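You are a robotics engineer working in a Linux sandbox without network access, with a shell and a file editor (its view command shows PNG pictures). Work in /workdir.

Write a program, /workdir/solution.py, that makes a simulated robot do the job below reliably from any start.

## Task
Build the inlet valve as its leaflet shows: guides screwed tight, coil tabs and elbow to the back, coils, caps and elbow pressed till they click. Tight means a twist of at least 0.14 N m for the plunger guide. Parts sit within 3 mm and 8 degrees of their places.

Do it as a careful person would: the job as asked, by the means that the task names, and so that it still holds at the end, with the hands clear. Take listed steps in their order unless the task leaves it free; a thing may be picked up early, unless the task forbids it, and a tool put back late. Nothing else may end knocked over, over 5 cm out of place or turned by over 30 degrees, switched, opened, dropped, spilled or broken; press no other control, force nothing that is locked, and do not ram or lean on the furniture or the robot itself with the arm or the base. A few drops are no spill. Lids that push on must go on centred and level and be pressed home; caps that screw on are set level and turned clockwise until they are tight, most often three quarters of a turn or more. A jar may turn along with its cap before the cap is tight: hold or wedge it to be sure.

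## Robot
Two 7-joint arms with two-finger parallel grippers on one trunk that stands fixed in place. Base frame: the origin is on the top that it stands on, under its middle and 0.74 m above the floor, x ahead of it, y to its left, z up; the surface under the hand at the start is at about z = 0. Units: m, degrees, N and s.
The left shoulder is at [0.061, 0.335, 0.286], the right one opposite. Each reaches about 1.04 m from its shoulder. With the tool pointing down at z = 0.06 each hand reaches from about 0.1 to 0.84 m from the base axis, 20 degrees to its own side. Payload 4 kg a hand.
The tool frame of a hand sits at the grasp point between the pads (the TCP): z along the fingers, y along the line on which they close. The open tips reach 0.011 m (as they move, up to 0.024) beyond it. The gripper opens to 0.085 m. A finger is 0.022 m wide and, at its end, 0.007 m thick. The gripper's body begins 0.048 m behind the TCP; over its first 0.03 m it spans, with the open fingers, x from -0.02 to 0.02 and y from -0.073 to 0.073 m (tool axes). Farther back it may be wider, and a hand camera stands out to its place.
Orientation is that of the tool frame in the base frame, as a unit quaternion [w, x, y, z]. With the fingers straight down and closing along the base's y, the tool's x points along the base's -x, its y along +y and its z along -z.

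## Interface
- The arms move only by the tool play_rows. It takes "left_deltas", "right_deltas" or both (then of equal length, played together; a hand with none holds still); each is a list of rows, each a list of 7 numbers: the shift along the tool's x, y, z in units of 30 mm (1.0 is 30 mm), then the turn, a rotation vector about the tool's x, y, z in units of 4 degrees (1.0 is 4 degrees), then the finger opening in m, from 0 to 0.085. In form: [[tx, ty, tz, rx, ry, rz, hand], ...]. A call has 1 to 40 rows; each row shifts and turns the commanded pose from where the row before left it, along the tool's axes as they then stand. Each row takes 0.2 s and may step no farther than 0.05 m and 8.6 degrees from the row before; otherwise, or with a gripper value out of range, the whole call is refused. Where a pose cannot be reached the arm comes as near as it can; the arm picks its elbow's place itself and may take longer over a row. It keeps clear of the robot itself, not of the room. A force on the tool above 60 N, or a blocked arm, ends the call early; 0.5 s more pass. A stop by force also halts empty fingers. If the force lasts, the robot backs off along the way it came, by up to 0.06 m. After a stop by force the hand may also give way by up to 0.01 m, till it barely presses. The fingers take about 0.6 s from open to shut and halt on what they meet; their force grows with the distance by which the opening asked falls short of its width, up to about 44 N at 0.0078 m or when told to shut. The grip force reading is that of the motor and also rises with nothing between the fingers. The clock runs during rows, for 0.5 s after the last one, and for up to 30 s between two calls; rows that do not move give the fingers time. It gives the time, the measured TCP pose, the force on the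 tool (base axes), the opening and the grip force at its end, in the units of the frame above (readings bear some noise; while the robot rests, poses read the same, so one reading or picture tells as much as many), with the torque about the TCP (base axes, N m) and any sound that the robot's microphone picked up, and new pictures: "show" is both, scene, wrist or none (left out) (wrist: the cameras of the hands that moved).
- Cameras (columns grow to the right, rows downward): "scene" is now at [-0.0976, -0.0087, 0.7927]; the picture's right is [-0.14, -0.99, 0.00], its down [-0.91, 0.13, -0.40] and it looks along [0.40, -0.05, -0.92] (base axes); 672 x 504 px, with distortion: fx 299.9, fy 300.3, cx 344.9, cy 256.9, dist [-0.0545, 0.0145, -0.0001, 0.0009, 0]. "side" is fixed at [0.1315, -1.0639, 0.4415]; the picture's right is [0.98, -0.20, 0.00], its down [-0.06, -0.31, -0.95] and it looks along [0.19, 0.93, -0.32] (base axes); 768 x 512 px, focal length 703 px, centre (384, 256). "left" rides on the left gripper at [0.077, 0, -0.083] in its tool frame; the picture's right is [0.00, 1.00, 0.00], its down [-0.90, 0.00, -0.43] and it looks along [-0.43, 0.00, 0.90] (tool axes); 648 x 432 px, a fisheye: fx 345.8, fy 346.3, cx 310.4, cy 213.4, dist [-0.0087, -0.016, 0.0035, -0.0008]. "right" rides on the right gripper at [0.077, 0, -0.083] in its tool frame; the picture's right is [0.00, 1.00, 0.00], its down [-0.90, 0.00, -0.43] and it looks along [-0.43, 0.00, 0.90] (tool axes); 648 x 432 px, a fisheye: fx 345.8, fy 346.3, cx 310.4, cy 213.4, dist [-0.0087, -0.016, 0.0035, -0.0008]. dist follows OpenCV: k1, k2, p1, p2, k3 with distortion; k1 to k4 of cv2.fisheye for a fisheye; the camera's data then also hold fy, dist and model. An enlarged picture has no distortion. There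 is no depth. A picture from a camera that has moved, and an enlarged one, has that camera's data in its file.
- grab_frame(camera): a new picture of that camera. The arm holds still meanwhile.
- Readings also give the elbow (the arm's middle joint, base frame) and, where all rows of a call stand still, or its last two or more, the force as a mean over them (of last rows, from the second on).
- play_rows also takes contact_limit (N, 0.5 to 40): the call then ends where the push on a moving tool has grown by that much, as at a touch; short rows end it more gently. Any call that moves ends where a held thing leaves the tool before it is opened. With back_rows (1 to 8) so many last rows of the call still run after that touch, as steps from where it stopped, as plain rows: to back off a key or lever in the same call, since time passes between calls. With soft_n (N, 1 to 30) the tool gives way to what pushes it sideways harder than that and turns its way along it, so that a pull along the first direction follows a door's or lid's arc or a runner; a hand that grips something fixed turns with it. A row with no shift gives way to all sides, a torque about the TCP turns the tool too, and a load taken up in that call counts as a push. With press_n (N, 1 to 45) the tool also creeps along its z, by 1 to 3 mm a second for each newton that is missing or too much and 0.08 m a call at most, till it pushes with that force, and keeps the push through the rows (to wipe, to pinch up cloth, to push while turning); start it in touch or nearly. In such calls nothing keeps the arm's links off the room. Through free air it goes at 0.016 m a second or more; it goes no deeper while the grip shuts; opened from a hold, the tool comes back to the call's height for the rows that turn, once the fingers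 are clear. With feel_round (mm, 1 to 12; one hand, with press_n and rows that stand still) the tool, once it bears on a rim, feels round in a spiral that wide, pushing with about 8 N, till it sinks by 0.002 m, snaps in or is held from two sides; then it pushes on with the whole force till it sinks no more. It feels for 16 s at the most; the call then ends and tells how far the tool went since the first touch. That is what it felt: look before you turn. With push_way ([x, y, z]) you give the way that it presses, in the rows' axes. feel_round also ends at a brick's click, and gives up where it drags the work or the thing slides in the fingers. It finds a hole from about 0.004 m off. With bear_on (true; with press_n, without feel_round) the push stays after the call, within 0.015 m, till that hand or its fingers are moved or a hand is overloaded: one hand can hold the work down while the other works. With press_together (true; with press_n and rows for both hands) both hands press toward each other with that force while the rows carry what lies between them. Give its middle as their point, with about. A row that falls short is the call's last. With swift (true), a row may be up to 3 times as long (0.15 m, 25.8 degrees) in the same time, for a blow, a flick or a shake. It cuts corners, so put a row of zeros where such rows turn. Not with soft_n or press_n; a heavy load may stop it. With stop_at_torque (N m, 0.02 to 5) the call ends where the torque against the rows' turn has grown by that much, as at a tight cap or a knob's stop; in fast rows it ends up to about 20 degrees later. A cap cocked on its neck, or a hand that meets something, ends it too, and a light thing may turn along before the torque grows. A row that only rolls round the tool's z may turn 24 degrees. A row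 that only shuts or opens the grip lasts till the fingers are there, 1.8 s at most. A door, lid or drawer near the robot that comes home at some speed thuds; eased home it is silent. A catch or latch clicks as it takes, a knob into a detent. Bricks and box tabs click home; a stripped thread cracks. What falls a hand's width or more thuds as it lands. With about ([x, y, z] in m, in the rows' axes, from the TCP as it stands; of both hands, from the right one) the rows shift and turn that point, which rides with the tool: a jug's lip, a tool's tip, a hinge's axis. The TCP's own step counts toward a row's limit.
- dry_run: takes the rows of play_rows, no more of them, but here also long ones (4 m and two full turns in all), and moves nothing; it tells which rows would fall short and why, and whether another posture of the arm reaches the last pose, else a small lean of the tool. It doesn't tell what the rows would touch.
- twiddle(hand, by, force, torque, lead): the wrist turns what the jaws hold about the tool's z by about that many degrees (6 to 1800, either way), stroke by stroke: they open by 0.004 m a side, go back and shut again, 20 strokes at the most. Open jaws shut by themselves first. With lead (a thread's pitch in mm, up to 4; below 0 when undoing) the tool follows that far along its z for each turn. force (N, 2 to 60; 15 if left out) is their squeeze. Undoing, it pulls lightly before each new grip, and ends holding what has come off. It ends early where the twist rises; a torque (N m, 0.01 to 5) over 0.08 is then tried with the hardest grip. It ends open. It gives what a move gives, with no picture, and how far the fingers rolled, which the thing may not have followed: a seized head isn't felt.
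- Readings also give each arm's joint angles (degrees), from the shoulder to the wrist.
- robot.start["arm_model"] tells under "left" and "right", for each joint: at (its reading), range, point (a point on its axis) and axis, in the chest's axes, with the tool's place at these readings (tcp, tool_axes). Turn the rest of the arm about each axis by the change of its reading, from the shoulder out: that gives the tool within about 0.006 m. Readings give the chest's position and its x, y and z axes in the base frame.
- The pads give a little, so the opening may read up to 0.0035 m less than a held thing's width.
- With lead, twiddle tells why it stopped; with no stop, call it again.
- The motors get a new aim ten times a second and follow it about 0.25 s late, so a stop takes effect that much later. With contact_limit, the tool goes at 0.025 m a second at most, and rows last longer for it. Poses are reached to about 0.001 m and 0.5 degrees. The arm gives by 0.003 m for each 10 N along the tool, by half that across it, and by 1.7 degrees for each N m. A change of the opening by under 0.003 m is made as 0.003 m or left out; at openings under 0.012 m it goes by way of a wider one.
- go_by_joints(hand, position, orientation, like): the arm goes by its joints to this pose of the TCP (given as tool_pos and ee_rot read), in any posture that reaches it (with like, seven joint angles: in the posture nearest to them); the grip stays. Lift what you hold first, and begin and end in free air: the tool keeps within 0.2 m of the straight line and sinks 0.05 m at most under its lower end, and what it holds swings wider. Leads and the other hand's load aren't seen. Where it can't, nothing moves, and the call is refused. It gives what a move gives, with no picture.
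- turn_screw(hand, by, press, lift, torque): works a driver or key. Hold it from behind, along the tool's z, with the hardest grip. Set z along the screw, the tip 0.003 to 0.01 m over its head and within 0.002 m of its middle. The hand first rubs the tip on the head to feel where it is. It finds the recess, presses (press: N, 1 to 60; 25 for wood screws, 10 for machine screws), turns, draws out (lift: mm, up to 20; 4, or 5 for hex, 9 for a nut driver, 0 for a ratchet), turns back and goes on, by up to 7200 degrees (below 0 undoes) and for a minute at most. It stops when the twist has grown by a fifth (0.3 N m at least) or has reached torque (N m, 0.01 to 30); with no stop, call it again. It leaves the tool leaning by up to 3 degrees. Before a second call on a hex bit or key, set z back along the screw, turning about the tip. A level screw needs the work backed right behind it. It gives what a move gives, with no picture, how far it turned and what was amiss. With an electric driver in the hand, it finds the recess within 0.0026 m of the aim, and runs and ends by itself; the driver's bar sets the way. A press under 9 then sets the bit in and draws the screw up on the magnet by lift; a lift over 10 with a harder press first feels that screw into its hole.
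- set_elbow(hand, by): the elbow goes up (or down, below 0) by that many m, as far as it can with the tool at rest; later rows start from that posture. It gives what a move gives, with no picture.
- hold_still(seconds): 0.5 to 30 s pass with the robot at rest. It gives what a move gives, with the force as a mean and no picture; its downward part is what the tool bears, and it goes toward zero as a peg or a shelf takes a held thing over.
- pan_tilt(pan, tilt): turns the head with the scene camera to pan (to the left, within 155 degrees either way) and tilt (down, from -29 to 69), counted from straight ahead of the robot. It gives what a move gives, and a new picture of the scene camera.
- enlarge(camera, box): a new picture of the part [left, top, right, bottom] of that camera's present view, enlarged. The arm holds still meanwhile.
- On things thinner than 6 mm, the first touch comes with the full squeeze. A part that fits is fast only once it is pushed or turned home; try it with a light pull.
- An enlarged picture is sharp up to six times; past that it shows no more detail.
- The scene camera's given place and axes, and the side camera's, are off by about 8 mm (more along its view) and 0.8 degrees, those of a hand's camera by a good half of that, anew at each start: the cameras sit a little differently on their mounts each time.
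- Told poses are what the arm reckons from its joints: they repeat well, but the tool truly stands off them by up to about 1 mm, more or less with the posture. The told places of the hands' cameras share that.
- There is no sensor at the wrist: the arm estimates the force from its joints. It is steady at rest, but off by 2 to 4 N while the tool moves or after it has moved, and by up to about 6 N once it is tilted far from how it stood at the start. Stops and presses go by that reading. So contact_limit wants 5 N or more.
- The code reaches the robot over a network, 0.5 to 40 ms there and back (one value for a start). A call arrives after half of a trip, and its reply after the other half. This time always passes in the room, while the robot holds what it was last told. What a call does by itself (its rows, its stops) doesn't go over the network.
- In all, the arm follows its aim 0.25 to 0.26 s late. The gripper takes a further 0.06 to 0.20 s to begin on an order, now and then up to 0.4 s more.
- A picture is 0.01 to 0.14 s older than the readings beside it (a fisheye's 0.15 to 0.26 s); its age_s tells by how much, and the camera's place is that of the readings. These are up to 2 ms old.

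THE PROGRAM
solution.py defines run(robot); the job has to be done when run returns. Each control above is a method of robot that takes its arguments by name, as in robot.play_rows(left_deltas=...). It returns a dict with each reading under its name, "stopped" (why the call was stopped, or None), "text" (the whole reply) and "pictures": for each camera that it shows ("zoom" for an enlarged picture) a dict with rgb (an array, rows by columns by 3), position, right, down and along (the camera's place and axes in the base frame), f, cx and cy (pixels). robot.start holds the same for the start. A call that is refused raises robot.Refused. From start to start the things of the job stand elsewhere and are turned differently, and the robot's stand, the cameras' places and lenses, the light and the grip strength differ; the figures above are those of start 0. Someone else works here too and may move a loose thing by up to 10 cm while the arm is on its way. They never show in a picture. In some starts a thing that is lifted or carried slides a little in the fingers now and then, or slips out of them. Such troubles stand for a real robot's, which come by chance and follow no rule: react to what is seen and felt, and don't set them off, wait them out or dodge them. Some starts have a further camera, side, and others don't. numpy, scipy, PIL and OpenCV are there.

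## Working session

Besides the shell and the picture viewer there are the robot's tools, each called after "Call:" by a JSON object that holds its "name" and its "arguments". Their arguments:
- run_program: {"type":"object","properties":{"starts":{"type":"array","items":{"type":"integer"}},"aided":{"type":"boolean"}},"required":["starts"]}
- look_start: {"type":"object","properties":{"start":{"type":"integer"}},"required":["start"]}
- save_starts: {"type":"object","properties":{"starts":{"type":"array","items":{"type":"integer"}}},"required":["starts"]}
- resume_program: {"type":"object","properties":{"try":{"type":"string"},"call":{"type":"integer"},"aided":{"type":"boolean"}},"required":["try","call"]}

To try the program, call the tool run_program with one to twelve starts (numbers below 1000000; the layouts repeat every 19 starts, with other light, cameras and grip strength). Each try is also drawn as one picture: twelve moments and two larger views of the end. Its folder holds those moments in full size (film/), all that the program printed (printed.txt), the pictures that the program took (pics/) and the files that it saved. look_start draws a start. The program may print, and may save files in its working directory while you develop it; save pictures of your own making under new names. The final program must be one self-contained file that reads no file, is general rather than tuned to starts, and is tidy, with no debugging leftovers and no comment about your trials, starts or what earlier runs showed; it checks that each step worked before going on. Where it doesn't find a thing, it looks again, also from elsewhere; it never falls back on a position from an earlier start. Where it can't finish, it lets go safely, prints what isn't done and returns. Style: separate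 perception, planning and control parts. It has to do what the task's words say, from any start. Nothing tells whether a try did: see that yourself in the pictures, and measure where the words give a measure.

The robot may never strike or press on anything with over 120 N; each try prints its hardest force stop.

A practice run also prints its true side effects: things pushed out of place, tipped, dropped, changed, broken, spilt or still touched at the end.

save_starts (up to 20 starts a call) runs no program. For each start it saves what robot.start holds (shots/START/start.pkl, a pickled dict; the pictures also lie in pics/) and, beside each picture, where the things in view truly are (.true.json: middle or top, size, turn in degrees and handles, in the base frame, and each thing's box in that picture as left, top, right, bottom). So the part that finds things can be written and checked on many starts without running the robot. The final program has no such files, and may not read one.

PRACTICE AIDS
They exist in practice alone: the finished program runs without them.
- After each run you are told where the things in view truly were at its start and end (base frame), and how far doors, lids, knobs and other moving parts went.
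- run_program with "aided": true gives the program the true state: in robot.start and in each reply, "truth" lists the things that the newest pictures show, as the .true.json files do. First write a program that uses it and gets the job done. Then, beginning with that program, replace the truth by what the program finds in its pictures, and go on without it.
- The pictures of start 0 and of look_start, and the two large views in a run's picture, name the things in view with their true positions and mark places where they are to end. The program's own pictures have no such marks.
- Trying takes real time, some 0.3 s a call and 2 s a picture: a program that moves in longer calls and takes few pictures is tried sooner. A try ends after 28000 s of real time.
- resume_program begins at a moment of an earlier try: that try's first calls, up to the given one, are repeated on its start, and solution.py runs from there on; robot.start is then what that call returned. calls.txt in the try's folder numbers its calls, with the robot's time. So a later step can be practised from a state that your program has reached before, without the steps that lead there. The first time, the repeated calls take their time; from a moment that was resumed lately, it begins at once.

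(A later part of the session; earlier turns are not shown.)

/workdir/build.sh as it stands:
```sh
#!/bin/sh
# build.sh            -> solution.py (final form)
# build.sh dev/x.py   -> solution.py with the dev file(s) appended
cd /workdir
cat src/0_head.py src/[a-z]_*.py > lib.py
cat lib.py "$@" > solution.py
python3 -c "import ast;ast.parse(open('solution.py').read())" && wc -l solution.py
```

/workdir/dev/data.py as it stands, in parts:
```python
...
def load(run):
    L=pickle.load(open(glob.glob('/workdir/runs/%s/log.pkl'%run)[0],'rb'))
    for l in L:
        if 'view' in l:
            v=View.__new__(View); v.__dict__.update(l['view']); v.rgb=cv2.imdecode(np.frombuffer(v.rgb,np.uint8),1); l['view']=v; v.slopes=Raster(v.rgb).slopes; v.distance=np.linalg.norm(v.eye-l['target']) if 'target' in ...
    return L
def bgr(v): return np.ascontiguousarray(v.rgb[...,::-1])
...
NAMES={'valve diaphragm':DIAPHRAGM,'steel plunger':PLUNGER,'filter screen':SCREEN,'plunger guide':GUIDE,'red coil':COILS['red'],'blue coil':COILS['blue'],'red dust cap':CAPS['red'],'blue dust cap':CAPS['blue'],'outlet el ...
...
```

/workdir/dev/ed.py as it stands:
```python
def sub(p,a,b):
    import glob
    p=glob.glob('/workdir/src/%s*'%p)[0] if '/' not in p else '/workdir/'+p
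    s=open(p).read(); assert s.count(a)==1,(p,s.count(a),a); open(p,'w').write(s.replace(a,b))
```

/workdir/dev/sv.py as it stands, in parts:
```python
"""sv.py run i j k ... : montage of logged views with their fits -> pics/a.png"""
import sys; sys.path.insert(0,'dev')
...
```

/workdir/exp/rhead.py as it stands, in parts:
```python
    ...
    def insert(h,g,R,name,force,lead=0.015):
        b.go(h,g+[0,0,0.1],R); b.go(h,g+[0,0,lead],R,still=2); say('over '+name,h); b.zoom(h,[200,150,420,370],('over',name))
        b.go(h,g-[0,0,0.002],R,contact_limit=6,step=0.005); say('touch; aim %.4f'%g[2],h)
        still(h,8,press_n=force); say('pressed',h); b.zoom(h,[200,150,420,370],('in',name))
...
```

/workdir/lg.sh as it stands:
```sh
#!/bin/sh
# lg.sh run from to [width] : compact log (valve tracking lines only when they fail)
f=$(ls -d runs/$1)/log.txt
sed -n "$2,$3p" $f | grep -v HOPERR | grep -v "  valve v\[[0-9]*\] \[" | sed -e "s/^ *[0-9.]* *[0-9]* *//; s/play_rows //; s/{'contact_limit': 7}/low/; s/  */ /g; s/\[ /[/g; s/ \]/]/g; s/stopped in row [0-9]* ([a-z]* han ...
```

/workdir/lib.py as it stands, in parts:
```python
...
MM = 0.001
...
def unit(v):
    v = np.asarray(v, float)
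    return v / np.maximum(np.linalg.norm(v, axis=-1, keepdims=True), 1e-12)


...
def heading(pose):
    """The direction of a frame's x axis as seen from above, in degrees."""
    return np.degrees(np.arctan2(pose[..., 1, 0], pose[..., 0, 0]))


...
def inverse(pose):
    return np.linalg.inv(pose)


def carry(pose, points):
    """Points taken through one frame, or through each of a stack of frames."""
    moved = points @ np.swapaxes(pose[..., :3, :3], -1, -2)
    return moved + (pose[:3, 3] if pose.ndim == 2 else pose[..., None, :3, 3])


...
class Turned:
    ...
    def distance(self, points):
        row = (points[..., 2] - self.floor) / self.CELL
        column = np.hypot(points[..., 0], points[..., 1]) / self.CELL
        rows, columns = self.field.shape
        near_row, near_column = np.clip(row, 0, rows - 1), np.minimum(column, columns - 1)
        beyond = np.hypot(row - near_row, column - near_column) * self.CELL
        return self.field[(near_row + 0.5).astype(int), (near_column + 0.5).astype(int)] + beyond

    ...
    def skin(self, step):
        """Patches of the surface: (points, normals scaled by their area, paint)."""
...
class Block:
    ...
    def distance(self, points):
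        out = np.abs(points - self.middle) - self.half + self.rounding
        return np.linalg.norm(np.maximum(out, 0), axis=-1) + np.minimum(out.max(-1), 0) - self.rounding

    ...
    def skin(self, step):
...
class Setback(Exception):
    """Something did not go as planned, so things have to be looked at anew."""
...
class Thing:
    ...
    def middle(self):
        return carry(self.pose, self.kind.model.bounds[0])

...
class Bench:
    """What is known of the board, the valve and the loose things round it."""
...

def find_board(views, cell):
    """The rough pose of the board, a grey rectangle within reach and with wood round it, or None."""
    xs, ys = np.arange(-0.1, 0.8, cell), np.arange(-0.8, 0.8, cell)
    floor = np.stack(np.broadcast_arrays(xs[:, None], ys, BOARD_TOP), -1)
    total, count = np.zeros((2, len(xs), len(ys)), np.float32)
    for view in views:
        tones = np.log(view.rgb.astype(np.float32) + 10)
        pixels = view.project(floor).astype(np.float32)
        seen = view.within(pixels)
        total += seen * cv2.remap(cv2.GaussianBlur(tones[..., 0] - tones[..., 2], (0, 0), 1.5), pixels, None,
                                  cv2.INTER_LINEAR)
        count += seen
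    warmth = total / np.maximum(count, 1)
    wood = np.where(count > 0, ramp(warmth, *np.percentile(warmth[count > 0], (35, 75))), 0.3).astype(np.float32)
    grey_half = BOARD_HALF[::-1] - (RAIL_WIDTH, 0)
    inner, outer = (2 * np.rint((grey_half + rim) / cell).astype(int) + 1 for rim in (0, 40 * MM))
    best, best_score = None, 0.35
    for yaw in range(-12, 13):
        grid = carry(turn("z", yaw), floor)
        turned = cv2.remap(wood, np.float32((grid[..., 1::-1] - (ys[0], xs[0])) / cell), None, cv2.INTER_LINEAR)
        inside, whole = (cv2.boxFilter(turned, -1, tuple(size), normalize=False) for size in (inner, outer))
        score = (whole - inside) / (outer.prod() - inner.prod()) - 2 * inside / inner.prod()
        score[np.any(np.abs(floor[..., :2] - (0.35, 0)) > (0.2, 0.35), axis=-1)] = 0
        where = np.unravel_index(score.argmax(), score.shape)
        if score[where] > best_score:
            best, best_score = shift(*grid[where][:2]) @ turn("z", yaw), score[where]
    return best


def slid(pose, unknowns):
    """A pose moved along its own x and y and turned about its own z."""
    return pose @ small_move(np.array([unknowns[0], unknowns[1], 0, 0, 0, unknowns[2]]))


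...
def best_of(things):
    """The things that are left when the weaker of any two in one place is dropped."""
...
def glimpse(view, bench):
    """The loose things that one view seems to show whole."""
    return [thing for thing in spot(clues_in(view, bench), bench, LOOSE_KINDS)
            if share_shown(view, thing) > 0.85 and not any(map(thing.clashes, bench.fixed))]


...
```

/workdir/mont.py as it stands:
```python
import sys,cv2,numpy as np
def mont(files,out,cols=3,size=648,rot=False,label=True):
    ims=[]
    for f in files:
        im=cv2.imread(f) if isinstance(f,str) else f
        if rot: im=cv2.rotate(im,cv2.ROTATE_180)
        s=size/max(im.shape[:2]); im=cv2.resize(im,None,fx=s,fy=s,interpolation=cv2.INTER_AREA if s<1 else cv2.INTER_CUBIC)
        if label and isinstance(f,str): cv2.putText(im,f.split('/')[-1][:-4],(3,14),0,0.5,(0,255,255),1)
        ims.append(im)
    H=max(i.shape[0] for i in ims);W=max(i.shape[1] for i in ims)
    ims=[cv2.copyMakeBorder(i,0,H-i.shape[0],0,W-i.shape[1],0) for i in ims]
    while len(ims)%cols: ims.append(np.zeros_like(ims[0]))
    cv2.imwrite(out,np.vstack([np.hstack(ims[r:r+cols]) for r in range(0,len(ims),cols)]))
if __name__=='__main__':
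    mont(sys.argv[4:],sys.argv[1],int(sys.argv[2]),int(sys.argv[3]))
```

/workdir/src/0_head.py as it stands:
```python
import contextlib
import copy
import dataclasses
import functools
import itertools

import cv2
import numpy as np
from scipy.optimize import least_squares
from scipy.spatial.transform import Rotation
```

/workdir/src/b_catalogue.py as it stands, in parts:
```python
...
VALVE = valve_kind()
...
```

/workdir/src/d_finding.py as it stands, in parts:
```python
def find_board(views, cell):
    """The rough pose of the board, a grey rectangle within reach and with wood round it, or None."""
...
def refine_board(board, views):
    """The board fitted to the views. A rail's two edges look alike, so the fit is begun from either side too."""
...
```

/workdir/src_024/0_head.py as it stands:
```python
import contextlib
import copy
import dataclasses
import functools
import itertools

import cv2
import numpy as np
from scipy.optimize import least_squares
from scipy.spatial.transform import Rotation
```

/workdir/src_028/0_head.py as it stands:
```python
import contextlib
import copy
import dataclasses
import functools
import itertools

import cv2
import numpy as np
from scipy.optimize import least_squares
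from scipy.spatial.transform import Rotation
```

```bash
cd /workdir; cat > dev/t_refine.py <<'E'
import sys; sys.path.insert(0,'dev')
from data import *
np.set_printoptions(precision=1,suppress=True)
for f in sorted(glob.glob('runs/02[678]*/log.pkl')):
    run=f[5:-8]
    try: L=load(run)
    except Exception: continue
    T={(t['name'],tuple(t['centre'])):t for e in L[:16] for t in (e['truth'] or [])}.values()
    b=[t for t in T if 'board' in t['name']]
    if not b or len(L)<16: continue
    views=[e['view'] for e in L[:24] if abs(e['view'].distance-.34)<.007][:8]
    t0=time.time(); r=find_board(views,4*MM); 
    if r is None: print(run,'none'); continue
    p=refine_board(r,views); c=b[0]['centre'][:2]; t1=time.time()
    bench=Bench(p,Thing(VALVE,L[15]['valve']))
    seen=best_of([t for v in views for t in glimpse(v,bench)])
    parts=[t for t in T if t['name'] in NAMES and t['name']!='valve body']
    near=lambda s,t: NAMES[t['name']] is s.kind and np.linalg.norm(s.middle[:2]-t['centre'][:2])<.012
    print(run,len(views),(r[:2,3]-c)*1000,(p[:2,3]-c)*1000,round(heading(p),2),round(t1-t0,1),'missed',[t['name'] for t in parts if not any(near(s,t) for s in seen)],'false',[(s.kind.name,bool(s.sure)) for s in seen if not any(near(s,t) for t in parts)],flush=True)
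E
timeout 560 python3 dev/t_refine.py
```

```text
026_start76 4 [-1. -8.] [ 1.2 -1.2] 0.38 1.3 missed ['steel plunger', 'valve diaphragm', 'filter screen', 'red coil', 'plunger guide', 'blue dust cap'] false [('diaphragm', False), ('diaphragm', False), ('plunger', False), ('plunger', False), ('plunger', False)]
026_start79 8 [-0.5  6.1] [1.2 2. ] -0.21 2.1 missed [] false [('diaphragm', False), ('diaphragm', False), ('diaphragm', False), ('diaphragm', False), ('plunger', False), ('plunger', False), ('plunger', False), ('plunger', False), ('plunger', False), ('diaphragm', False), ('plunger', False)]
026_start83 8 [-2.4 -1.9] [-0.7 -1.2] 0.03 2.2 missed [] false [('guide', False), ('diaphragm', False), ('plunger', False), ('plunger', False), ('diaphragm', False), ('plunger', False), ('plunger', False), ('plunger', False)]
026_start84 none
026_start87 8 [0.3 4.1] [-0.3  1. ] -0.29 2.0 missed [] false [('guide', False), ('plunger', False), ('plunger', False), ('plunger', False), ('plunger', False), ('plunger', False), ('plunger', False)]
026_start88 8 [-0.5  6.1] [0.5 1.1] -0.38 2.2 missed [] false [('diaphragm', False), ('diaphragm', False), ('diaphragm', False), ('diaphragm', False), ('diaphragm', False), ('plunger', False), ('plunger', False), ('plunger', False), ('plunger', False), ('plunger', False)]
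027_start100 none
027_start101 8 [-0.6 -1.9] [-0.1  0.5] -0.19 2.0 missed [] false [('diaphragm', False), ('plunger', False), ('plunger', False), ('plunger', False), ('plunger', False)]
027_start104 none
027_start105 none
027_start108 8 [-5.  4.] [-0.  -0.7] 0.11 2.2 missed [] false [('plunger', False), ('plunger', False), ('plunger', False), ('plunger', False)]Traceback (most recent call last):
  File "/workdir/dev/t_refine.py", line 12, in <module>
    t0=time.time(); r=find_board(views,4*MM);
                      ~~~~~~~~~~^^^^^^^^^^^^
  File "/workdir/lib.py", line 885, in find_board
    wood = np.where(count > 0, ramp(warmth, *np.percentile(warmth[count > 0], (35, 75))), 0.3).astype(np.float32)
                                             ~~~~~~~~~~~~~^^^^^^^^^^^^^^^^^^^^^^^^^^^^^
    return _quantile_unchecked(
        a, q, axis, out, overwrite_input, method, keepdims, weights)
    return _ureduce(a,
                    func=_quantile_ureduce_func,
    ...<5 lines>...
                    overwrite_input=overwrite_input,
                    method=method)
    r = func(a, **kwargs)
    result = _quantile(arr,
                       quantiles=q,
    ...<2 lines>...
                       out=out,
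                       weights=wgt)
    slices_having_nans = np.isnan(arr[-1, ...])
                                  ~~~^^^^^^^^^
IndexError: index -1 is out of bounds for axis 0 with size 0
```

```bash
cd /workdir; sed -i "s/if abs(e\['view'\].distance-.34)<.007/if abs(e['target'][2]-.015)<1e-6/; s/'false',\[(s.kind.name,bool(s.sure)) for/'false',[s.kind.name[0]+'!'*int(s.sure) for/" dev/t_refine.py; timeout 570 python3 dev/t_refine.py | sed "s/', '//g"
```

```text
026_start76 8 [-1. -4.] [-0.3 -0.8] -0.12 2.4 missed [] false ['dppp']
026_start79 8 [-0.5  6.1] [1.2 2. ] -0.21 2.4 missed [] false ['ddddpppppdp']
026_start83 8 [-2.4 -1.9] [-0.7 -1.2] 0.03 2.3 missed [] false ['gdppdppp']
026_start84 8 [-1. -2.] [ 2.  -0.2] 0.18 2.3 missed [] false ['ddp']
026_start87 8 [0.3 4.1] [-0.3  1. ] -0.29 2.2 missed [] false ['gpppppp']
026_start88 8 [-0.5  6.1] [0.5 1.1] -0.38 2.4 missed [] false ['dddddppppp']
027_start100 none
027_start101 8 [-0.6 -1.9] [-0.1  0.5] -0.19 2.2 missed [] false ['dpppp']
027_start104 8 [-5.  4.] [-0.2  0.4] 0.25 2.2 missed [] false ['gddpp']
027_start105 8 [-1.  6.] [ 0.7 -0.1] 0.07 2.0 missed [] false ['ddpppp']
027_start108 8 [-5.  4.] [-0.  -0.7] 0.11 2.4 missed [] false ['pppp']
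027_start96 8 [-5. -2.] [-0.2 -1.2] -0.09 2.4 missed [] false ['dpp']
027_start97 8 [-1. -6.] [ 1.  -1.2] -0.08 2.3 missed [] false ['ddpppppp']
027_start99 8 [-1.  4.] [ 2.7 -0.3] -0.32 2.3 missed [] false ['dddppppp']
028_start109 8 [-1.  4.] [ 0.9 -0.3] -0.14 2.4 missed [] false ['gdddpp']
028_start110 8 [-1.  4.] [ 1.5 -0.8] -0.05 2.3 missed ['plunger guide'] false ['ddpppppppp']
028_start111 8 [-1.  4.] [ 1.  -0.7] -0.24 2.4 missed [] false ['dpppp']
028_start112 8 [-2.3  2.1] [-0.9 -1.4] -0.24 2.6 missed [] false ['dppdpppppp']
028_start114 8 [-2.3  2.1] [ 0.5 -0.3] -0.0 2.4 missed [] false ['gddpppp']
028_start117 8 [-5.  8.] [-0.2  0.5] -0.38 2.4 missed [] false ['dddppppp']
028_start119 8 [-1.  4.] [ 0.5 -1.7] -0.2 2.5 missed [] false ['dpppp']
```

```bash
cd /workdir; cat > /tmp/t.py <<'E'
import sys; sys.path.insert(0,'dev')
from data import *
import lib
src=open('lib.py').read(); i=src.index('def find_board'); j=src.index('def slid')
exec(src[i:j].replace('None, 0.35','None, 0.0').replace('return best\n','return best, best_score, wood\n'),globals())
for f in sorted(glob.glob('runs/02[4678]*/log.pkl')):
    run=f[5:-8]
    try: L=load(run)
    except Exception: continue
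    b=[t for e in L[:16] for t in (e['truth'] or []) if 'board' in t['name']]
    if not b or len(L)<16: continue
    views=[e['view'] for e in L[:24] if abs(e['target'][2]-.015)<1e-6][:8]
    r,s,w=find_board(views,4*MM); print(run[-3:],((r[:2,3]-b[0]['centre'][:2])*1000).round(),round(float(s),2),end=' | ')
    if run=='027_start100': cv2.imwrite('pics/a.png',np.vstack([cv2.resize((w[::-1,::-1]*255).clip(0,255).astype(np.uint8),None,fx=2,fy=2)[...,None].repeat(3,2),np.hstack([cv2.resize(bgr(v),(200,200)) for v in views[:4]]),np.hstack([cv2.resize(bgr(v),(200,200)) for v in views[4:]])]))
E
python3 /tmp/t.py
```

```text
t58 [-1.  6.] 0.74 | t59 [-5.  6.] 0.7 | t61 [-1.  4.] 0.73 | t62 [-1.  4.] 0.75 | t63 [-5.  8.] 0.72 | t66 [-5.  4.] 0.71 | t67 [-1. -2.] 0.74 | t72 [-5. -4.] 0.72 | t76 [-1. -4.] 0.74 | t79 [-0.  6.] 0.73 | t83 [-2. -2.] 0.75 | t84 [-1. -2.] 0.73 | t87 [0. 4.] 0.75 | t88 [-0.  6.] 0.74 | 100 [ 3. -4.] 0.32 | 101 [-1. -2.] 0.73 | 104 [-5.  4.] 0.69 | 105 [-1.  6.] 0.75 | 108 [-5.  4.] 0.67 | t96 [-5. -2.] 0.75 | t97 [-1. -6.] 0.75 | t99 [-1.  4.] 0.72 | 109 [-1.  4.] 0.71 | 110 [-1.  4.] 0.73 | 111 [-1.  4.] 0.71 | 112 [-2.  2.] 0.67 | 114 [-2.  2.] 0.76 | 117 [-5.  8.] 0.68 | 119 [-1.  4.] 0.73 | 
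```

View /workdir/pics/a.png

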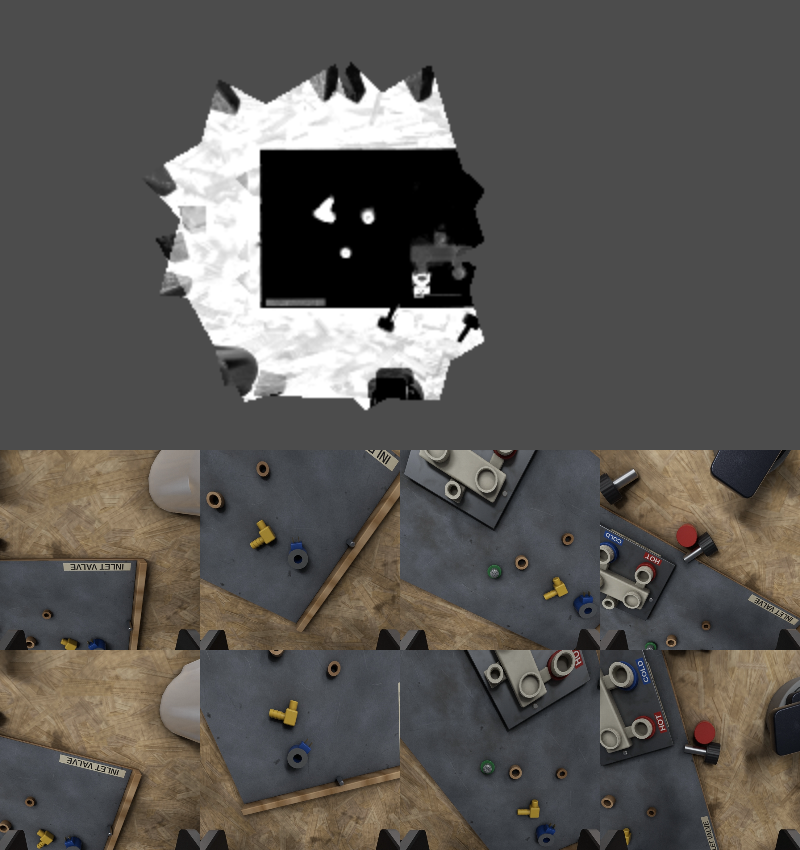

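```bash
cd /workdir; python3 - <<'E'
import sys; sys.path.insert(0,'dev')
from ed import sub
sub('d_find','None, 0.35','None, 0.3')
sub('h_sc','''        board = find_board(views, 4 * MM)
        self.bench.board = refine_board(self.bench.board if board is None else board, views)
''','''        board = find_board(views, 4 * MM) if views else None
        if board is None:
            raise Setback("the hand cameras do not show the board")
        self.bench.board = refine_board(board, views)
''')
E
sh build.sh dev/rec.py; rm -rf src_033; cp -r src src_033
```

```text
2605 solution.py
```

Call:
{"name": "run_program", "arguments": {"starts": [112,113,117,100,121,122,125,126], "aided": true}}

```text
start 112: the program ran to its end; ended at 1676 s after 898 calls; force stops 0; side effects: none; picture: runs/033_start112/film.png
truly, at the start (base frame, m): valve diaphragm middle [0.136, 0.191, 0.008], turned -83.0 degrees; steel plunger middle [0.128, -0.096, 0.015], turned 137.0 degrees; filter screen middle [0.455, 0.04, 0.021], turned -62.0 degrees; valve diaphragm middle [0.296, -0.416, 0.019], turned -91.0 degrees; steel plunger middle [0.318, 0.132, 0.026], turned 73.0 degrees; filter screen middle [0.339, -0.409, 0.021], turned -147.0 degrees; plunger guide middle [0.243, 0.248, 0.027], turned 82.0 degrees; red coil middle [0.148, -0.213, 0.016], turned 101.0 degrees; red dust cap middle [0.237, 0.059, 0.028], turned 171.0 degrees; plunger guide middle [0.285, -0.262, 0.025], turned -38.0 degrees; blue coil middle [0.415, -0.069, 0.027], turned 124.0 degrees; blue dust cap middle [0.394, -0.276, 0.028], turned 60.0 degrees; outlet elbow middle [0.323, 0.24, 0.02], turned -176.0 degrees; valve leaflet middle [0.611, -0.35, 0.133], turned -90.0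 degrees; valve job board middle [0.341, -0.08, 0.017], turned -90.0 degrees; valve body middle [0.271, -0.08, 0.034], turned -90.0 degrees
truly, at the end (base frame, m): valve diaphragm middle [0.287, -0.046, 0.059], turned -86.0 degrees; steel plunger middle [0.287, -0.046, 0.073], turned 136.0 degrees; filter screen middle [0.238, -0.114, 0.055], turned -64.0 degrees; valve diaphragm middle [0.286, -0.115, 0.059], turned -90.0 degrees; steel plunger middle [0.286, -0.115, 0.073], turned 71.0 degrees; filter screen middle [0.239, -0.046, 0.056], turned -179.0 degrees; plunger guide middle [0.287, -0.046, 0.078], turned -56.0 degrees; red coil middle [0.295, -0.046, 0.086], turned -90.0 degrees; red dust cap middle [0.239, -0.046, 0.052], turned 172.0 degrees; plunger guide middle [0.286, -0.114, 0.078], turned -122.0 degrees; blue coil middle [0.295, -0.115, 0.086], turned -93.0 degrees; blue dust cap middle [0.238, -0.114, 0.052], turned 59.0 degrees; outlet elbow middle [0.33, -0.081, 0.052], turned -91.0 degrees
Setback: there is no way to take the red coil.
Setback: there is no way to take the red coil.
Setback: there is no way to take the red coil.
Setback: there is no way to take the red coil.
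The valve is built.

start 113: the program ran to its end; ended at 1668 s after 927 calls; force stops 0; side effects: none; picture: runs/033_start113/film.png
truly, at the start (base frame, m): valve diaphragm middle [0.141, -0.034, 0.008], turned -2.0 degrees; steel plunger middle [0.153, -0.198, 0.015], turned -105.0 degrees; filter screen middle [0.408, 0.345, 0.021], turned 34.0 degrees; valve diaphragm middle [0.401, 0.018, 0.019], turned 130.0 degrees; steel plunger middle [0.314, 0.452, 0.026], turned -56.0 degrees; filter screen middle [0.346, -0.019, 0.021], turned 172.0 degrees; plunger guide middle [0.171, 0.156, 0.018], turned 48.0 degrees; red coil middle [0.266, -0.152, 0.027], turned -78.0 degrees; red dust cap middle [0.135, 0.257, 0.017], turned 165.0 degrees; plunger guide middle [0.258, -0.213, 0.025], turned 7.0 degrees; blue coil middle [0.441, 0.208, 0.027], turned -157.0 degrees; blue dust cap middle [0.361, -0.164, 0.028], turned 3.0 degrees; outlet elbow middle [0.439, 0.128, 0.02], turned -40.0 degrees; valve leaflet middle [0.615, -0.15, 0.133], turned -89.0 degrees; valve job board middle [0.341, 0.12, 0.017], turned -90.0 degrees; valve body middle [0.271, 0.12, 0.034], turned -90.0 degrees
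truly, at the end (base frame, m): valve diaphragm middle [0.288, 0.154, 0.059], turned 2.0 degrees; steel plunger middle [0.287, 0.087, 0.073], turned -102.0 degrees; filter screen middle [0.239, 0.087, 0.055], turned 33.0 degrees; valve diaphragm middle [0.287, 0.087, 0.059], turned 134.0 degrees; steel plunger middle [0.288, 0.154, 0.073], turned -56.0 degrees; filter screen middle [0.239, 0.155, 0.055], turned 172.0 degrees; plunger guide middle [0.287, 0.154, 0.078], turned -82.0 degrees; red coil middle [0.295, 0.155, 0.086], turned -89.0 degrees; red dust cap middle [0.239, 0.155, 0.052], turned 147.0 degrees; plunger guide middle [0.287, 0.086, 0.078], turned -90.0 degrees; blue coil middle [0.295, 0.086, 0.086], turned -90.0 degrees; blue dust cap middle [0.239, 0.087, 0.052], turned 4.0 degrees; outlet elbow middle [0.331, 0.12, 0.052], turned -90.0 degrees
The valve is built.

start 117: the program ran to its end; ended at 1939 s after 1072 calls; force stops 0; side effects: none; picture: runs/033_start117/film.png
truly, at the start (base frame, m): valve diaphragm middle [0.165, -0.065, 0.008], turned -124.0 degrees; steel plunger middle [0.264, -0.269, 0.026], turned -109.0 degrees; filter screen middle [0.387, 0.05, 0.021], turned -52.0 degrees; valve diaphragm middle [0.346, -0.249, 0.019], turned 145.0 degrees; steel plunger middle [0.394, 0.108, 0.026], turned 83.0 degrees; filter screen middle [0.403, -0.058, 0.021], turned -140.0 degrees; plunger guide middle [0.154, 0.23, 0.014], turned 50.0 degrees; red coil middle [0.282, -0.116, 0.027], turned 171.0 degrees; red dust cap middle [0.13, 0.117, 0.017], turned -56.0 degrees; plunger guide middle [0.114, -0.16, 0.014], turned -139.0 degrees; blue coil middle [0.293, 0.33, 0.027], turned -164.0 degrees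; blue dust cap middle [0.352, -0.115, 0.028], turned -96.0 degrees; outlet elbow middle [0.367, 0.279, 0.02], turned -60.0 degrees; valve leaflet middle [0.611, -0.25, 0.133], turned -90.0 degrees; valve job board middle [0.341, 0.02, 0.017], turned -90.0 degrees; valve body middle [0.271, 0.02, 0.034], turned -90.0 degrees
truly, at the end (base frame, m): valve diaphragm middle [0.286, 0.054, 0.059], turned -119.0 degrees; steel plunger middle [0.287, 0.054, 0.073], turned -110.0 degrees; filter screen middle [0.239, 0.054, 0.055], turned -65.0 degrees; valve diaphragm middle [0.286, -0.013, 0.059], turned 144.0 degrees; steel plunger middle [0.287, -0.013, 0.073], turned 83.0 degrees; filter screen middle [0.238, -0.013, 0.055], turned -140.0 degrees; plunger guide middle [0.287, 0.054, 0.078], turned -95.0 degrees; red coil middle [0.295, 0.054, 0.086], turned -90.0 degrees; red dust cap middle [0.239, 0.054, 0.052], turned -56.0 degrees; plunger guide middle [0.286, -0.014, 0.078], turned -73.0 degrees; blue coil middle [0.295, -0.014, 0.086], turned -92.0 degrees; blue dust cap middle [0.238, -0.014, 0.052], turned -98.0 degrees; outlet elbow middle [0.33, 0.02, 0.052], turned -91.0 degrees
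Setback: the right arm was stopped on its way: stopped (right hand): the held thing left the tool; the commanded pose is now the measured one.
Setback: the screen is not where it was.
The valve is built.

start 100: the program ran to its end; ended at 1899 s after 1025 calls; force stops 0; side effects: none; picture: runs/033_start100/film.png
truly, at the start (base frame, m): valve diaphragm middle [0.192, -0.206, 0.019], turned 35.0 degrees; steel plunger middle [0.155, -0.209, 0.015], turned 81.0 degrees; filter screen middle [0.399, 0.028, 0.021], turned -121.0 degrees; valve diaphragm middle [0.375, -0.212, 0.019], turned 109.0 degrees; steel plunger middle [0.311, 0.27, 0.026], turned 65.0 degrees; filter screen middle [0.376, -0.31, 0.021], turned -121.0 degrees; plunger guide middle [0.165, 0.014, 0.018], turned -115.0 degrees; red coil middle [0.147, -0.396, 0.016], turned 150.0 degrees; red dust cap middle [0.152, -0.014, 0.017], turned -90.0 degrees; plunger guide middle [0.137, -0.134, 0.014], turned -160.0 degrees; blue coil middle [0.365, 0.203, 0.027], turned 127.0 degrees; blue dust cap middle [0.346, -0.395, 0.028], turned 136.0 degrees; outlet elbow middle [0.374, 0.138, 0.02], turned -44.0 degrees; valve body middle [0.271, -0.08, 0.034], turned -90.0 degrees; valve job board middle [0.341, -0.08, 0.017], turned -90.0 degrees; valve leaflet middle [0.617, -0.347, 0.133], turned -92.0 degrees
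truly, at the end (base frame, m): valve diaphragm middle [0.286, -0.046, 0.059], turned 36.0 degrees; steel plunger middle [0.286, -0.045, 0.073], turned 81.0 degrees; filter screen middle [0.238, -0.045, 0.055], turned -120.0 degrees; valve diaphragm middle [0.287, -0.114, 0.059], turned 114.0 degrees; steel plunger middle [0.287, -0.114, 0.073], turned -159.0 degrees; filter screen middle [0.238, -0.114, 0.055], turned -120.0 degrees; plunger guide middle [0.286, -0.114, 0.078], turned -94.0 degrees; red coil middle [0.295, -0.046, 0.086], turned -89.0 degrees; red dust cap middle [0.238, -0.046, 0.052], turned -90.0 degrees; plunger guide middle [0.286, -0.046, 0.078], turned 55.0 degrees; blue coil middle [0.295, -0.114, 0.086], turned -90.0 degrees; blue dust cap middle [0.238, -0.114, 0.052], turned 136.0 degrees; outlet elbow middle [0.33, -0.08, 0.052], turned -92.0 degrees
The valve is built.

start 121: the program ran to its end; ended at 1880 s after 1047 calls; force stops 0; side effects: none; picture: runs/033_start121/film.png
truly, at the start (base frame, m): valve diaphragm middle [0.13, -0.019, 0.008], turned -164.0 degrees; steel plunger middle [0.222, -0.263, 0.026], turned -127.0 degrees; filter screen middle [0.407, -0.013, 0.021], turned -130.0 degrees; valve diaphragm middle [0.372, -0.312, 0.019], turned 13.0 degrees; steel plunger middle [0.462, 0.063, 0.026], turned -178.0 degrees; filter screen middle [0.335, -0.221, 0.021], turned -47.0 degrees; plunger guide middle [0.142, 0.199, 0.014], turned -152.0 degrees; red coil middle [0.152, -0.342, 0.016], turned -139.0 degrees; red dust cap middle [0.185, 0.253, 0.028], turned -115.0 degrees; plunger guide middle [0.138, -0.16, 0.014], turned -109.0 degrees; blue coil middle [0.386, 0.165, 0.027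], turned 41.0 degrees; blue dust cap middle [0.287, -0.396, 0.028], turned 113.0 degrees; outlet elbow middle [0.376, -0.071, 0.02], turned -106.0 degrees; valve leaflet middle [0.621, -0.342, 0.133], turned -91.0 degrees; valve job board middle [0.341, -0.08, 0.017], turned -90.0 degrees; valve body middle [0.271, -0.08, 0.034], turned -90.0 degrees
truly, at the end (base frame, m): valve diaphragm middle [0.287, -0.115, 0.059], turned 177.0 degrees; steel plunger middle [0.286, -0.115, 0.073], turned -127.0 degrees; filter screen middle [0.239, -0.047, 0.055], turned -128.0 degrees; valve diaphragm middle [0.288, -0.047, 0.059], turned 14.0 degrees; steel plunger middle [0.288, -0.047, 0.073], turned -177.0 degrees; filter screen middle [0.239, -0.114, 0.055], turned -46.0 degrees; plunger guide middle [0.287, -0.115, 0.078], turned 170.0 degrees; red coil middle [0.296, -0.047, 0.086], turned -93.0 degrees; red dust cap middle [0.239, -0.046, 0.052], turned -130.0 degrees; plunger guide middle [0.287, -0.047, 0.078], turned 117.0 degrees; blue coil middle [0.295, -0.115, 0.086], turned -91.0 degrees; blue dust cap middle [0.239, -0.114, 0.052], turned 110.0 degrees; outlet elbow middle [0.331, -0.081, 0.052], turned -89.0 degrees
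Setback: the diaphragm did not come up.
The valve is built.

start 122: the program ran to its end; ended at 1803 s after 990 calls; force stops 0; side effects: none; picture: runs/033_start122/film.png
truly, at the start (base frame, m): valve diaphragm middle [0.165, 0.018, 0.008], turned 85.0 degrees; steel plunger middle [0.242, 0.151, 0.026], turned -154.0 degrees; filter screen middle [0.379, 0.18, 0.021], turned 97.0 degrees; valve diaphragm middle [0.305, -0.319, 0.019], turned -45.0 degrees; steel plunger middle [0.375, 0.289, 0.026], turned -74.0 degrees; filter screen middle [0.385, -0.225, 0.021], turned 177.0 degrees; plunger guide middle [0.183, 0.133, 0.018], turned 87.0 degrees; red coil middle [0.197, -0.36, 0.027], turned 44.0 degrees; red dust cap middle [0.149, 0.273, 0.017], turned -166.0 degrees; plunger guide middle [0.255, -0.273, 0.025], turned 112.0 degrees; blue coil middle [0.38, -0.048, 0.027], turned -83.0 degrees; blue dust cap middle [0.381, -0.287, 0.028], turned 69.0 degrees; outlet elbow middle [0.358, 0.013, 0.02], turned -105.0 degrees; valve leaflet middle [0.611, -0.3, 0.133], turned -90.0 degrees; valve job board middle [0.341, -0.03, 0.017], turned -90.0 degrees; valve body middle [0.271, -0.03, 0.034], turned -90.0 degrees
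truly, at the end (base frame, m): valve diaphragm middle [0.287, -0.064, 0.059], turned 85.0 degrees; steel plunger middle [0.288, 0.004, 0.073], turned -141.0 degrees; filter screen middle [0.239, 0.004, 0.056], turned 96.0 degrees; valve diaphragm middle [0.287, 0.004, 0.059], turned -41.0 degrees; steel plunger middle [0.287, -0.064, 0.073], turned -63.0 degrees; filter screen middle [0.239, -0.064, 0.056], turned 177.0 degrees; plunger guide middle [0.288, 0.004, 0.078], turned -58.0 degrees; red coil middle [0.296, 0.004, 0.086], turned -91.0 degrees; red dust cap middle [0.24, 0.004, 0.052], turned -166.0 degrees; plunger guide middle [0.287, -0.064, 0.078], turned 82.0 degrees; blue coil middle [0.296, -0.064, 0.086], turned -90.0 degrees; blue dust cap middle [0.239, -0.064, 0.052], turned 69.0 degrees; outlet elbow middle [0.331, -0.03, 0.052], turned -91.0 degrees
The valve is built.

start 125: the program ran to its end; ended at 1890 s after 1002 calls; force stops 0; side effects: none; picture: runs/033_start125/film.png
truly, at the start (base frame, m): valve diaphragm middle [0.144, 0.312, 0.008], turned 26.0 degrees; steel plunger middle [0.265, 0.231, 0.026], turned -42.0 degrees; filter screen middle [0.401, 0.195, 0.021], turned 5.0 degrees; valve diaphragm middle [0.365, -0.115, 0.019], turned -77.0 degrees; steel plunger middle [0.349, 0.353, 0.026], turned -100.0 degrees; filter screen middle [0.3, -0.085, 0.021], turned -173.0 degrees; plunger guide middle [0.125, 0.07, 0.014], turned 158.0 degrees; red coil middle [0.275, -0.17, 0.027], turned 93.0 degrees; red dust cap middle [0.153, 0.383, 0.016], turned 91.0 degrees; plunger guide middle [0.141, -0.021, 0.014], turned -67.0 degrees; blue coil middle [0.438, 0.111, 0.027], turned -50.0 degrees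; blue dust cap middle [0.351, -0.232, 0.028], turned 167.0 degrees; outlet elbow middle [0.412, 0.046, 0.02], turned -161.0 degrees; valve body middle [0.271, 0.07, 0.034], turned -90.0 degrees; valve job board middle [0.341, 0.07, 0.017], turned -90.0 degrees; valve leaflet middle [0.621, -0.179, 0.133], turned -90.0 degrees
truly, at the end (base frame, m): valve diaphragm middle [0.287, 0.036, 0.059], turned 22.0 degrees; steel plunger middle [0.287, 0.105, 0.073], turned -43.0 degrees; filter screen middle [0.238, 0.036, 0.056], turned 6.0 degrees; valve diaphragm middle [0.287, 0.105, 0.059], turned -25.0 degrees; steel plunger middle [0.287, 0.035, 0.073], turned -100.0 degrees; filter screen middle [0.239, 0.104, 0.055], turned -172.0 degrees; plunger guide middle [0.287, 0.036, 0.078], turned -119.0 degrees; red coil middle [0.295, 0.104, 0.086], turned -90.0 degrees; red dust cap middle [0.239, 0.104, 0.052], turned 4.0 degrees; plunger guide middle [0.287, 0.104, 0.078], turned 153.0 degrees; blue coil middle [0.295, 0.036, 0.086], turned -92.0 degrees; blue dust cap middle [0.239, 0.036, 0.052], turned 166.0 degrees; outlet elbow middle [0.33, 0.07, 0.052], turned -91.0 degrees
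Setback: the diaphragm is not where it was.
Setback: the diaphragm is not where it was.
Setback: there is no way to take the blue coil.
Setback: there is no way to take the blue coil.
The valve is built.

start 126: the program ran to its end; ended at 1726 s after 944 calls; force stops 0; side effects: none; picture: runs/033_start126/film.png
truly, at the start (base frame, m): valve diaphragm middle [0.162, 0.03, 0.008], turned 114.0 degrees; steel plunger middle [0.185, -0.119, 0.026], turned 150.0 degrees; filter screen middle [0.369, 0.045, 0.021], turned 10.0 degrees; valve diaphragm middle [0.363, -0.157, 0.019], turned -68.0 degrees; steel plunger middle [0.356, 0.006, 0.026], turned -131.0 degrees; filter screen middle [0.389, -0.083, 0.021], turned 107.0 degrees; plunger guide middle [0.229, 0.205, 0.025], turned 135.0 degrees; red coil middle [0.288, -0.089, 0.027], turned -85.0 degrees; red dust cap middle [0.14, 0.267, 0.017], turned -27.0 degrees; plunger guide middle [0.108, -0.236, 0.014], turned -69.0 degrees; blue coil middle [0.381, 0.26, 0.027], turned -8.0 degrees; blue dust cap middle [0.366, -0.217, 0.028], turned -113.0 degrees; outlet elbow middle [0.407, 0.163, 0.02], turned -61.0 degrees; valve leaflet middle [0.617, -0.274, 0.133], turned -89.0 degrees; valve job board middle [0.341, 0.02, 0.017], turned -90.0 degrees; valve body middle [0.271, 0.02, 0.034], turned -90.0 degrees
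truly, at the end (base frame, m): valve diaphragm middle [0.287, 0.054, 0.059], turned 111.0 degrees; steel plunger middle [0.287, 0.054, 0.073], turned 149.0 degrees; filter screen middle [0.239, 0.054, 0.056], turned 10.0 degrees; valve diaphragm middle [0.287, -0.014, 0.059], turned -66.0 degrees; steel plunger middle [0.287, -0.014, 0.073], turned -130.0 degrees; filter screen middle [0.238, -0.014, 0.055], turned 107.0 degrees; plunger guide middle [0.287, -0.014, 0.078], turned -119.0 degrees; red coil middle [0.295, 0.054, 0.086], turned -90.0 degrees; red dust cap middle [0.239, 0.054, 0.052], turned -27.0 degrees; plunger guide middle [0.287, 0.054, 0.078], turned 97.0 degrees; blue coil middle [0.295, -0.014, 0.086], turned -91.0 degrees; blue dust cap middle [0.239, -0.014, 0.052], turned -112.0 degrees; outlet elbow middle [0.33, 0.02, 0.052], turned -90.0 degrees
Setback: the elbow is not where it was.
The valve is built.
```

```bash
cd /workdir; for r in 112 125; do n=$(grep -n "no way to take" runs/033_start$r/log.txt | head -1 | cut -d: -f1); ./lg.sh 033_start$r $((n-4)) $((n+22)) 330; echo; done
```

```text
misfit [0.2 0.6] [0.2 0.]
=== DO red coil (red seat) attempt 0 call 508 MB 416
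study v[86, 87] red coil@[147.7 -214.6 16.9] tilt 43 hd -168 sup 0.58 sh 0.53; red coil@[159.1 -211.4 28.] tilt 43 hd 20 sup 0.41 sh 0.39
plan None None
!!! SETBACK there is no way to take the red coil call 512
=== DO red coil (red seat) attempt 1 call 513 MB 416
study v[88, 89] red coil@[147.5 -215 17.1] tilt 44 hd -163 sup 0.49 sh 0.57
plan None None
!!! SETBACK there is no way to take the red coil call 517
=== DO red coil (red seat) attempt 2 call 518 MB 416
study v[90, 91] red coil@[147.5 -214.5 16.9] tilt 43 hd -168 sup 0.66 sh 0.55
plan None None
!!! SETBACK there is no way to take the red coil call 524
=== DO red coil (red seat) attempt 3 call 525 MB 416
study v[92, 93] red coil@[147.5 -214.5 17.] tilt 44 hd -167 sup 0.60 sh 0.58; red coil@[158.8 -211.3 28.1] tilt 44 hd 18 sup 0.39 sh 0.43
plan None None
!!! SETBACK there is no way to take the red coil call 529
=== DO red coil (red seat) attempt 4 call 530 MB 416
study v[94, 95] red coil@[147.7 -213.8 16.9] tilt 44 hd -173 sup 0.49 sh 0.56; red coil@[159.1 -211.3 28.1] tilt 44 hd 18 sup 0.31 sh 0.39
plan left final False lean 12/50 open 48.0/48.0 cost 5.4 goal [413.5 -166.4 11.] grip [-10.6 2.4 27.7] TRUE [148 -213 16.] tilt 44 yaw 101.0
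grip 48.0 -> 48.5 g 0.0 F [-1 -0.7 -0.9] Tz 0.08 dT -0.01
hoverfit v[96] [1.4 1.1 -0.] 0.65 was 0.49
#545 l low [154.4 -213.6 39.] F [0 -0.8 -1.5] Tz 0.13 w 48.5 g 0.1 
lower [-0.5 -0.9 -0.6 0 0.1 0.3]
grip 23.0 -> 30.5 g 44.4 F [-0.1 -0.7 -1.3] Tz 0.13 dT 0.00
load v[97] [0.5 0.1 0.4] 0 0.77 true-it [-0.7 0.6 0.6] tilt 0/0
#559 l low [403.6 -171.7 40.2] F [-0.6 -1.8 -3.2] Tz 0.42 w 30.5 g 44.6 

misfit [0.2 0.3] [0.3 -0.1]
=== DO blue coil (blue seat) attempt 0 call 641 MB 439
study v[111, 112] blue coil@[438.8 110.3 27.] tilt 0 hd 41 sup 0.65 sh 0.45; blue coil@[427.5 99.1 27.] tilt 0 hd -132 sup 0.49 sh 0.27
plan None None
!!! SETBACK there is no way to take the blue coil call 649
=== DO blue coil (blue seat) attempt 1 call 650 MB 439
study v[113, 114] blue coil@[438.6 110.3 27.] tilt 0 hd 41 sup 0.52 sh 0.49
plan None None
!!! SETBACK there is no way to take the blue coil call 656
=== DO blue coil (blue seat) attempt 2 call 657 MB 439
study v[115, 116] blue coil@[439.1 110.9 27.] tilt 0 hd 42 sup 0.48 sh 0.49
plan left final True lean 0/0 open 48.0/48.0 cost 0.5 goal [288.3 36.4 69.7] grip [0 0 30.9] TRUE [438 111 27.] tilt 0 yaw -50.0
grip 48.0 -> 48.0 g 0.1 F [-1.5 -0.2 -1.6] Tz 0.18 dT 0.02
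hoverfit v[117] [-0.6 -0.5 0.] 0.75 was 0.48
#676 l low [431.8 105.3 41.] F [-0.8 -0.9 0.8] Tz 0.12 w 48.0 g 0.1 
lower [-0.5 -0.1 0.9 -0.2 0.3 0.]
grip 23.0 -> 30.8 g 53.6 F [-0.8 -0.8 0.8] Tz 0.12 dT 0.00
load v[118] [0.1 0.3 0.1] 1 0.59 true-it [0.7 0.3 -0.1] tilt 1/1
#688 l low [286.4 35.9 121.] F [-1.7 -1.8 0.5] Tz 0.08 w 30.8 g 53.6 STOP 
lower [0.7 -0.1 -21.1 0.4 -0.4 0.2]
#689 l {press_n: 9, feel_round: 3} [285.7 36.8 101.2] F [-0.9 -0.4 2.9] Tz 0.1 w 30.8 g 53.4 STOP it sank and bears again, or is held from 
load v[119] [0.2 0 0.1] 1 0.57 true-it [0.6 0 -0.8] tilt 1/0
engaged True [0.9 0.6] [0.3 -0.7]
grip 48.0 -> 48.0 g 0.0 F [-0.8 -0.4 1.9] Tz 0.09 dT 0.01
```

```bash
cd /workdir; python3 - <<'E'
import sys; sys.path.insert(0,'dev')
from ed import sub
sub('d_bench','''        points = carry(inverse(large.pose) @ small.pose, small.kind.model.skin(2 * MM)[0])
        return (np.mean(large.kind.model.distance(points) < -0.5 * MM) > 0.08
''','''        points, normals, _ = small.kind.model.skin(2 * MM)
        layers = carry(inverse(large.pose) @ small.pose, np.stack([points, points - 1.2 * MM * unit(normals)]))
        return (np.mean(large.kind.model.distance(layers).min(0) < -0.5 * MM) > 0.08
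''')
E
sh build.sh dev/rec.py; for a in "121 did.not.come.up" "117 held.thing.left" "125 diaphragm.is.not.where"; do set -- $a; n=$(grep -n "SETBACK.*$2" runs/033_start$1/log.txt | head -1 | cut -d: -f1); ./lg.sh 033_start$1 $((n-7)) $((n+14)) 230; echo; done
```

```text
2606 solution.py
plan right final True lean 0/0 open 29.8/29.8 cost 2.6 goal [286.8 -114 51.6] grip [0 0 31.5] TRUE [130 -19 8.] tilt 0 yaw -164.0
grip 29.8 -> 29.6 g 0.1 F [0.9 -0.3 -0.4] Tz 0.03 dT -0.01
hoverfit v[42] [-0.4 0.1 0.] 0.82 was 0.53
#199 r low [128.5 -17.5 30.7] F [0.3 -0.4 0.] Tz 0.08 w 29.6 g 0.1 
lower [-0.7 0.3 0.8 0.1 0.4 0.2]
grip 8.3 -> 14.1 g 26.7 F [0.1 -0.3 0.2] Tz 0.08 dT 0.00
#201 r {} [128.6 -17.2 56.7] F [1.5 -0.4 -1.1] Tz 0.0 w 8.0 g 0.2 STOP the held thing left the tool; the comma 
!!! SETBACK the diaphragm did not come up call 201
grip 29.8 -> 30.0 g 0.2 F [1.2 -2 -0.4] Tz 0.05 dT -0.01
=== DO diaphragm (blue seat) attempt 1 call 204 MB 291
stock wanting {}
study v[45, 46] diaphragm@[127.5 -15.2 7.5] sup 0.54 sh 0.40
plan right final True lean 0/0 open 29.8/29.8 cost 2.8 goal [286.8 -114 51.6] grip [0 0 31.5] TRUE [128 -16 8.] tilt 0 yaw -153.0
grip 29.8 -> 30.0 g 0.1 F [0.9 1.3 0.2] Tz 0.17 dT 0.00
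hoverfit v[47] [-0 -0.1 0.] 0.78 was 0.54
#223 r low [127.5 -15.5 31.] F [-0.7 -0.6 0.1] Tz 0.03 w 30.0 g 0.1 
lower [-0 0.1 0.5 0.1 0.5 0.1]
grip 8.3 -> 13.7 g 23.6 F [0.1 -0.6 0.5] Tz -0.01 dT 0.04
load v[48] [0 -0.6 0.] 0 0.69 true-it [1.3 0.4 0.2] tilt 1/0
#233 r low [286.1 -113.9 81.8] F [1.9 -1.3 1.1] Tz 0.04 w 13.7 g 23.5 
lower [-0.4 0.1 -0.2 0.1 0 0.1]

plan right final False lean 2/0 open 57.2/57.2 cost 6.0 goal [432.7 180.2 19.2] grip [11.6 -16.9 25.] TRUE [367 279 20.] tilt 90 yaw -60.0
grip 57.2 -> 57.3 g 0.1 F [-1.4 -0.4 -0.3] Tz -0.02 dT -0.01
hoverfit v[19] [-0.2 -1.4 0.] 0.63 was 0.49
#72 r low [370.7 285.1 38.] F [-1.1 0.1 -0.4] Tz 0.14 w 57.3 g 0.1 
lower [-0.2 -0.2 -0.7 -0.2 0.2 -0.1]
grip 32.2 -> 41.3 g 53.4 F [-1 0.3 -0.2] Tz 0.13 dT 0.01
#76 r go_by_joints {} [377.9 278.1 103.1] F [0.3 -0.4 -0.4] Tz 0.13 w 32.0 g 0.0 STOP stopped (right hand): the held thing left the tool; the commanded pose 
!!! SETBACK the right arm was stopped on its way: stopped (right hand): the held thing left the tool; the commanded pose is now the measured one call 76
grip 57.2 -> 57.3 g 0.0 F [0.2 1 -1.4] Tz -0.02 dT -0.02
=== DO elbow (outlet) attempt 1 call 79 MB 291
stock wanting {diaphragm: -1}
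study v[22, 23] elbow@[379.3 306.5 20.1] tilt 90 hd -43 sup 0.64 sh 0.55
plan left final False lean 0/0 open 57.2/57.2 cost 6.6 goal [200.3 -208.7 19.2] grip [11.6 -16.9 25.] TRUE [379 304 20.] tilt 90 yaw -163.0
grip 57.2 -> 57.3 g 0.1 F [-1.4 -1.6 -1.7] Tz -0.13 dT 0.00
hoverfit v[24] [0.8 -2.5 0.] 0.76 was 0.64
#113 l low [385.5 309.6 36.8] F [-0.5 0.7 -1.2] Tz -0.14 w 57.3 g 0.1 
lower [0.3 -0.1 0.2 -0 -0.1 -0.1]
grip 32.2 -> 41.3 g 53.0 F [-0.6 0.7 -1.1] Tz -0.13 dT -0.01
load v[25] [0.5 -0.6 0.3] 0 0.72 true-it [-0.7 1.4 0.6] tilt 90/90
#126 l low [222.6 -192.1 37.] F [-1.5 0.1 2.] Tz -0.08 w 41.3 g 52.9 
lower [-0.1 -0.1 -1.3 0 0.1 0.1]
grip 57.2 -> 57.0 g 0.0 F [-1.2 0.2 1.6] Tz -0.04 dT -0.04

seated v[27, 28] elbow@[331.3 71.7 52.4] tilt 1 hd -2 sup 0.68 sh 0.62 TRUE [330 71 52.] tilt 1 yaw -91.0
misfit [0.4 -0.1] [0.5 -1.4]
=== DO diaphragm (red seat) attempt 0 call 140 MB 286
study v[29, 30] diaphragm@[145 313.8 7.5] sup 0.51 sh 0.42; diaphragm@[196.6 328.6 20.4] tilt 116 hd -180 sup 0.36 sh 0.06; diaphragm@[196.6 311.3 20.3] tilt 115 hd -180 sup 0.33 sh 0.06
plan right final True lean 40/40 open 29.8/29.8 cost 4.1 goal [287.8 105.7 50.8] grip [6.9 -1.8 33.5] TRUE [144 312 8.] tilt 0 yaw 26.0
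grip 29.8 -> 29.9 g 0.1 F [-2 -0.1 0.] Tz 0.1 dT 0.00
hoverfit v[31] [4.4 -2.6 -0.] 0.68 was 0.51
!!! SETBACK the diaphragm is not where it was call 152
=== DO diaphragm (red seat) attempt 1 call 153 MB 400
study v[32, 33] diaphragm@[366.8 -113.5 18.5] sup 0.55 sh 0.48
plan right final True lean 0/0 open 29.8/29.8 cost 2.7 goal [287.8 105.7 50.8] grip [0 0 31.5] TRUE [365 -115 19.] tilt 0 yaw -77.0
grip 29.8 -> 29.9 g 0.1 F [1.9 -0.8 -0.7] Tz 0.08 dT -0.02
hoverfit v[34] [1.2 0.7 -0.] 0.05 was 0.55
!!! SETBACK the diaphragm is not where it was call 164
=== DO diaphragm (red seat) attempt 2 call 165 MB 400
study v[35, 36] screen@[301 -83.8 21.] sup 0.66 sh 0.38
stock wanting {}
study v[39, 40] diaphragm@[436.5 -155.8 18.5] sup 0.68 sh 0.54
plan right final True lean 0/0 open 29.8/29.8 cost 2.7 goal [287.8 105.7 50.8] grip [0 0 31.5] TRUE [435 -157 19.] tilt 0 yaw -83.0
grip 29.8 -> 29.9 g 0.0 F [1.3 -2.5 1.1] Tz 0.18 dT 0.01
hoverfit v[41] [-0.9 -0.1 0.] 0.74 was 0.68
#193 r low [435.4 -155.6 42.] F [0.7 -2.3 1.4] Tz 0.14 w 29.9 g 0.1 
```

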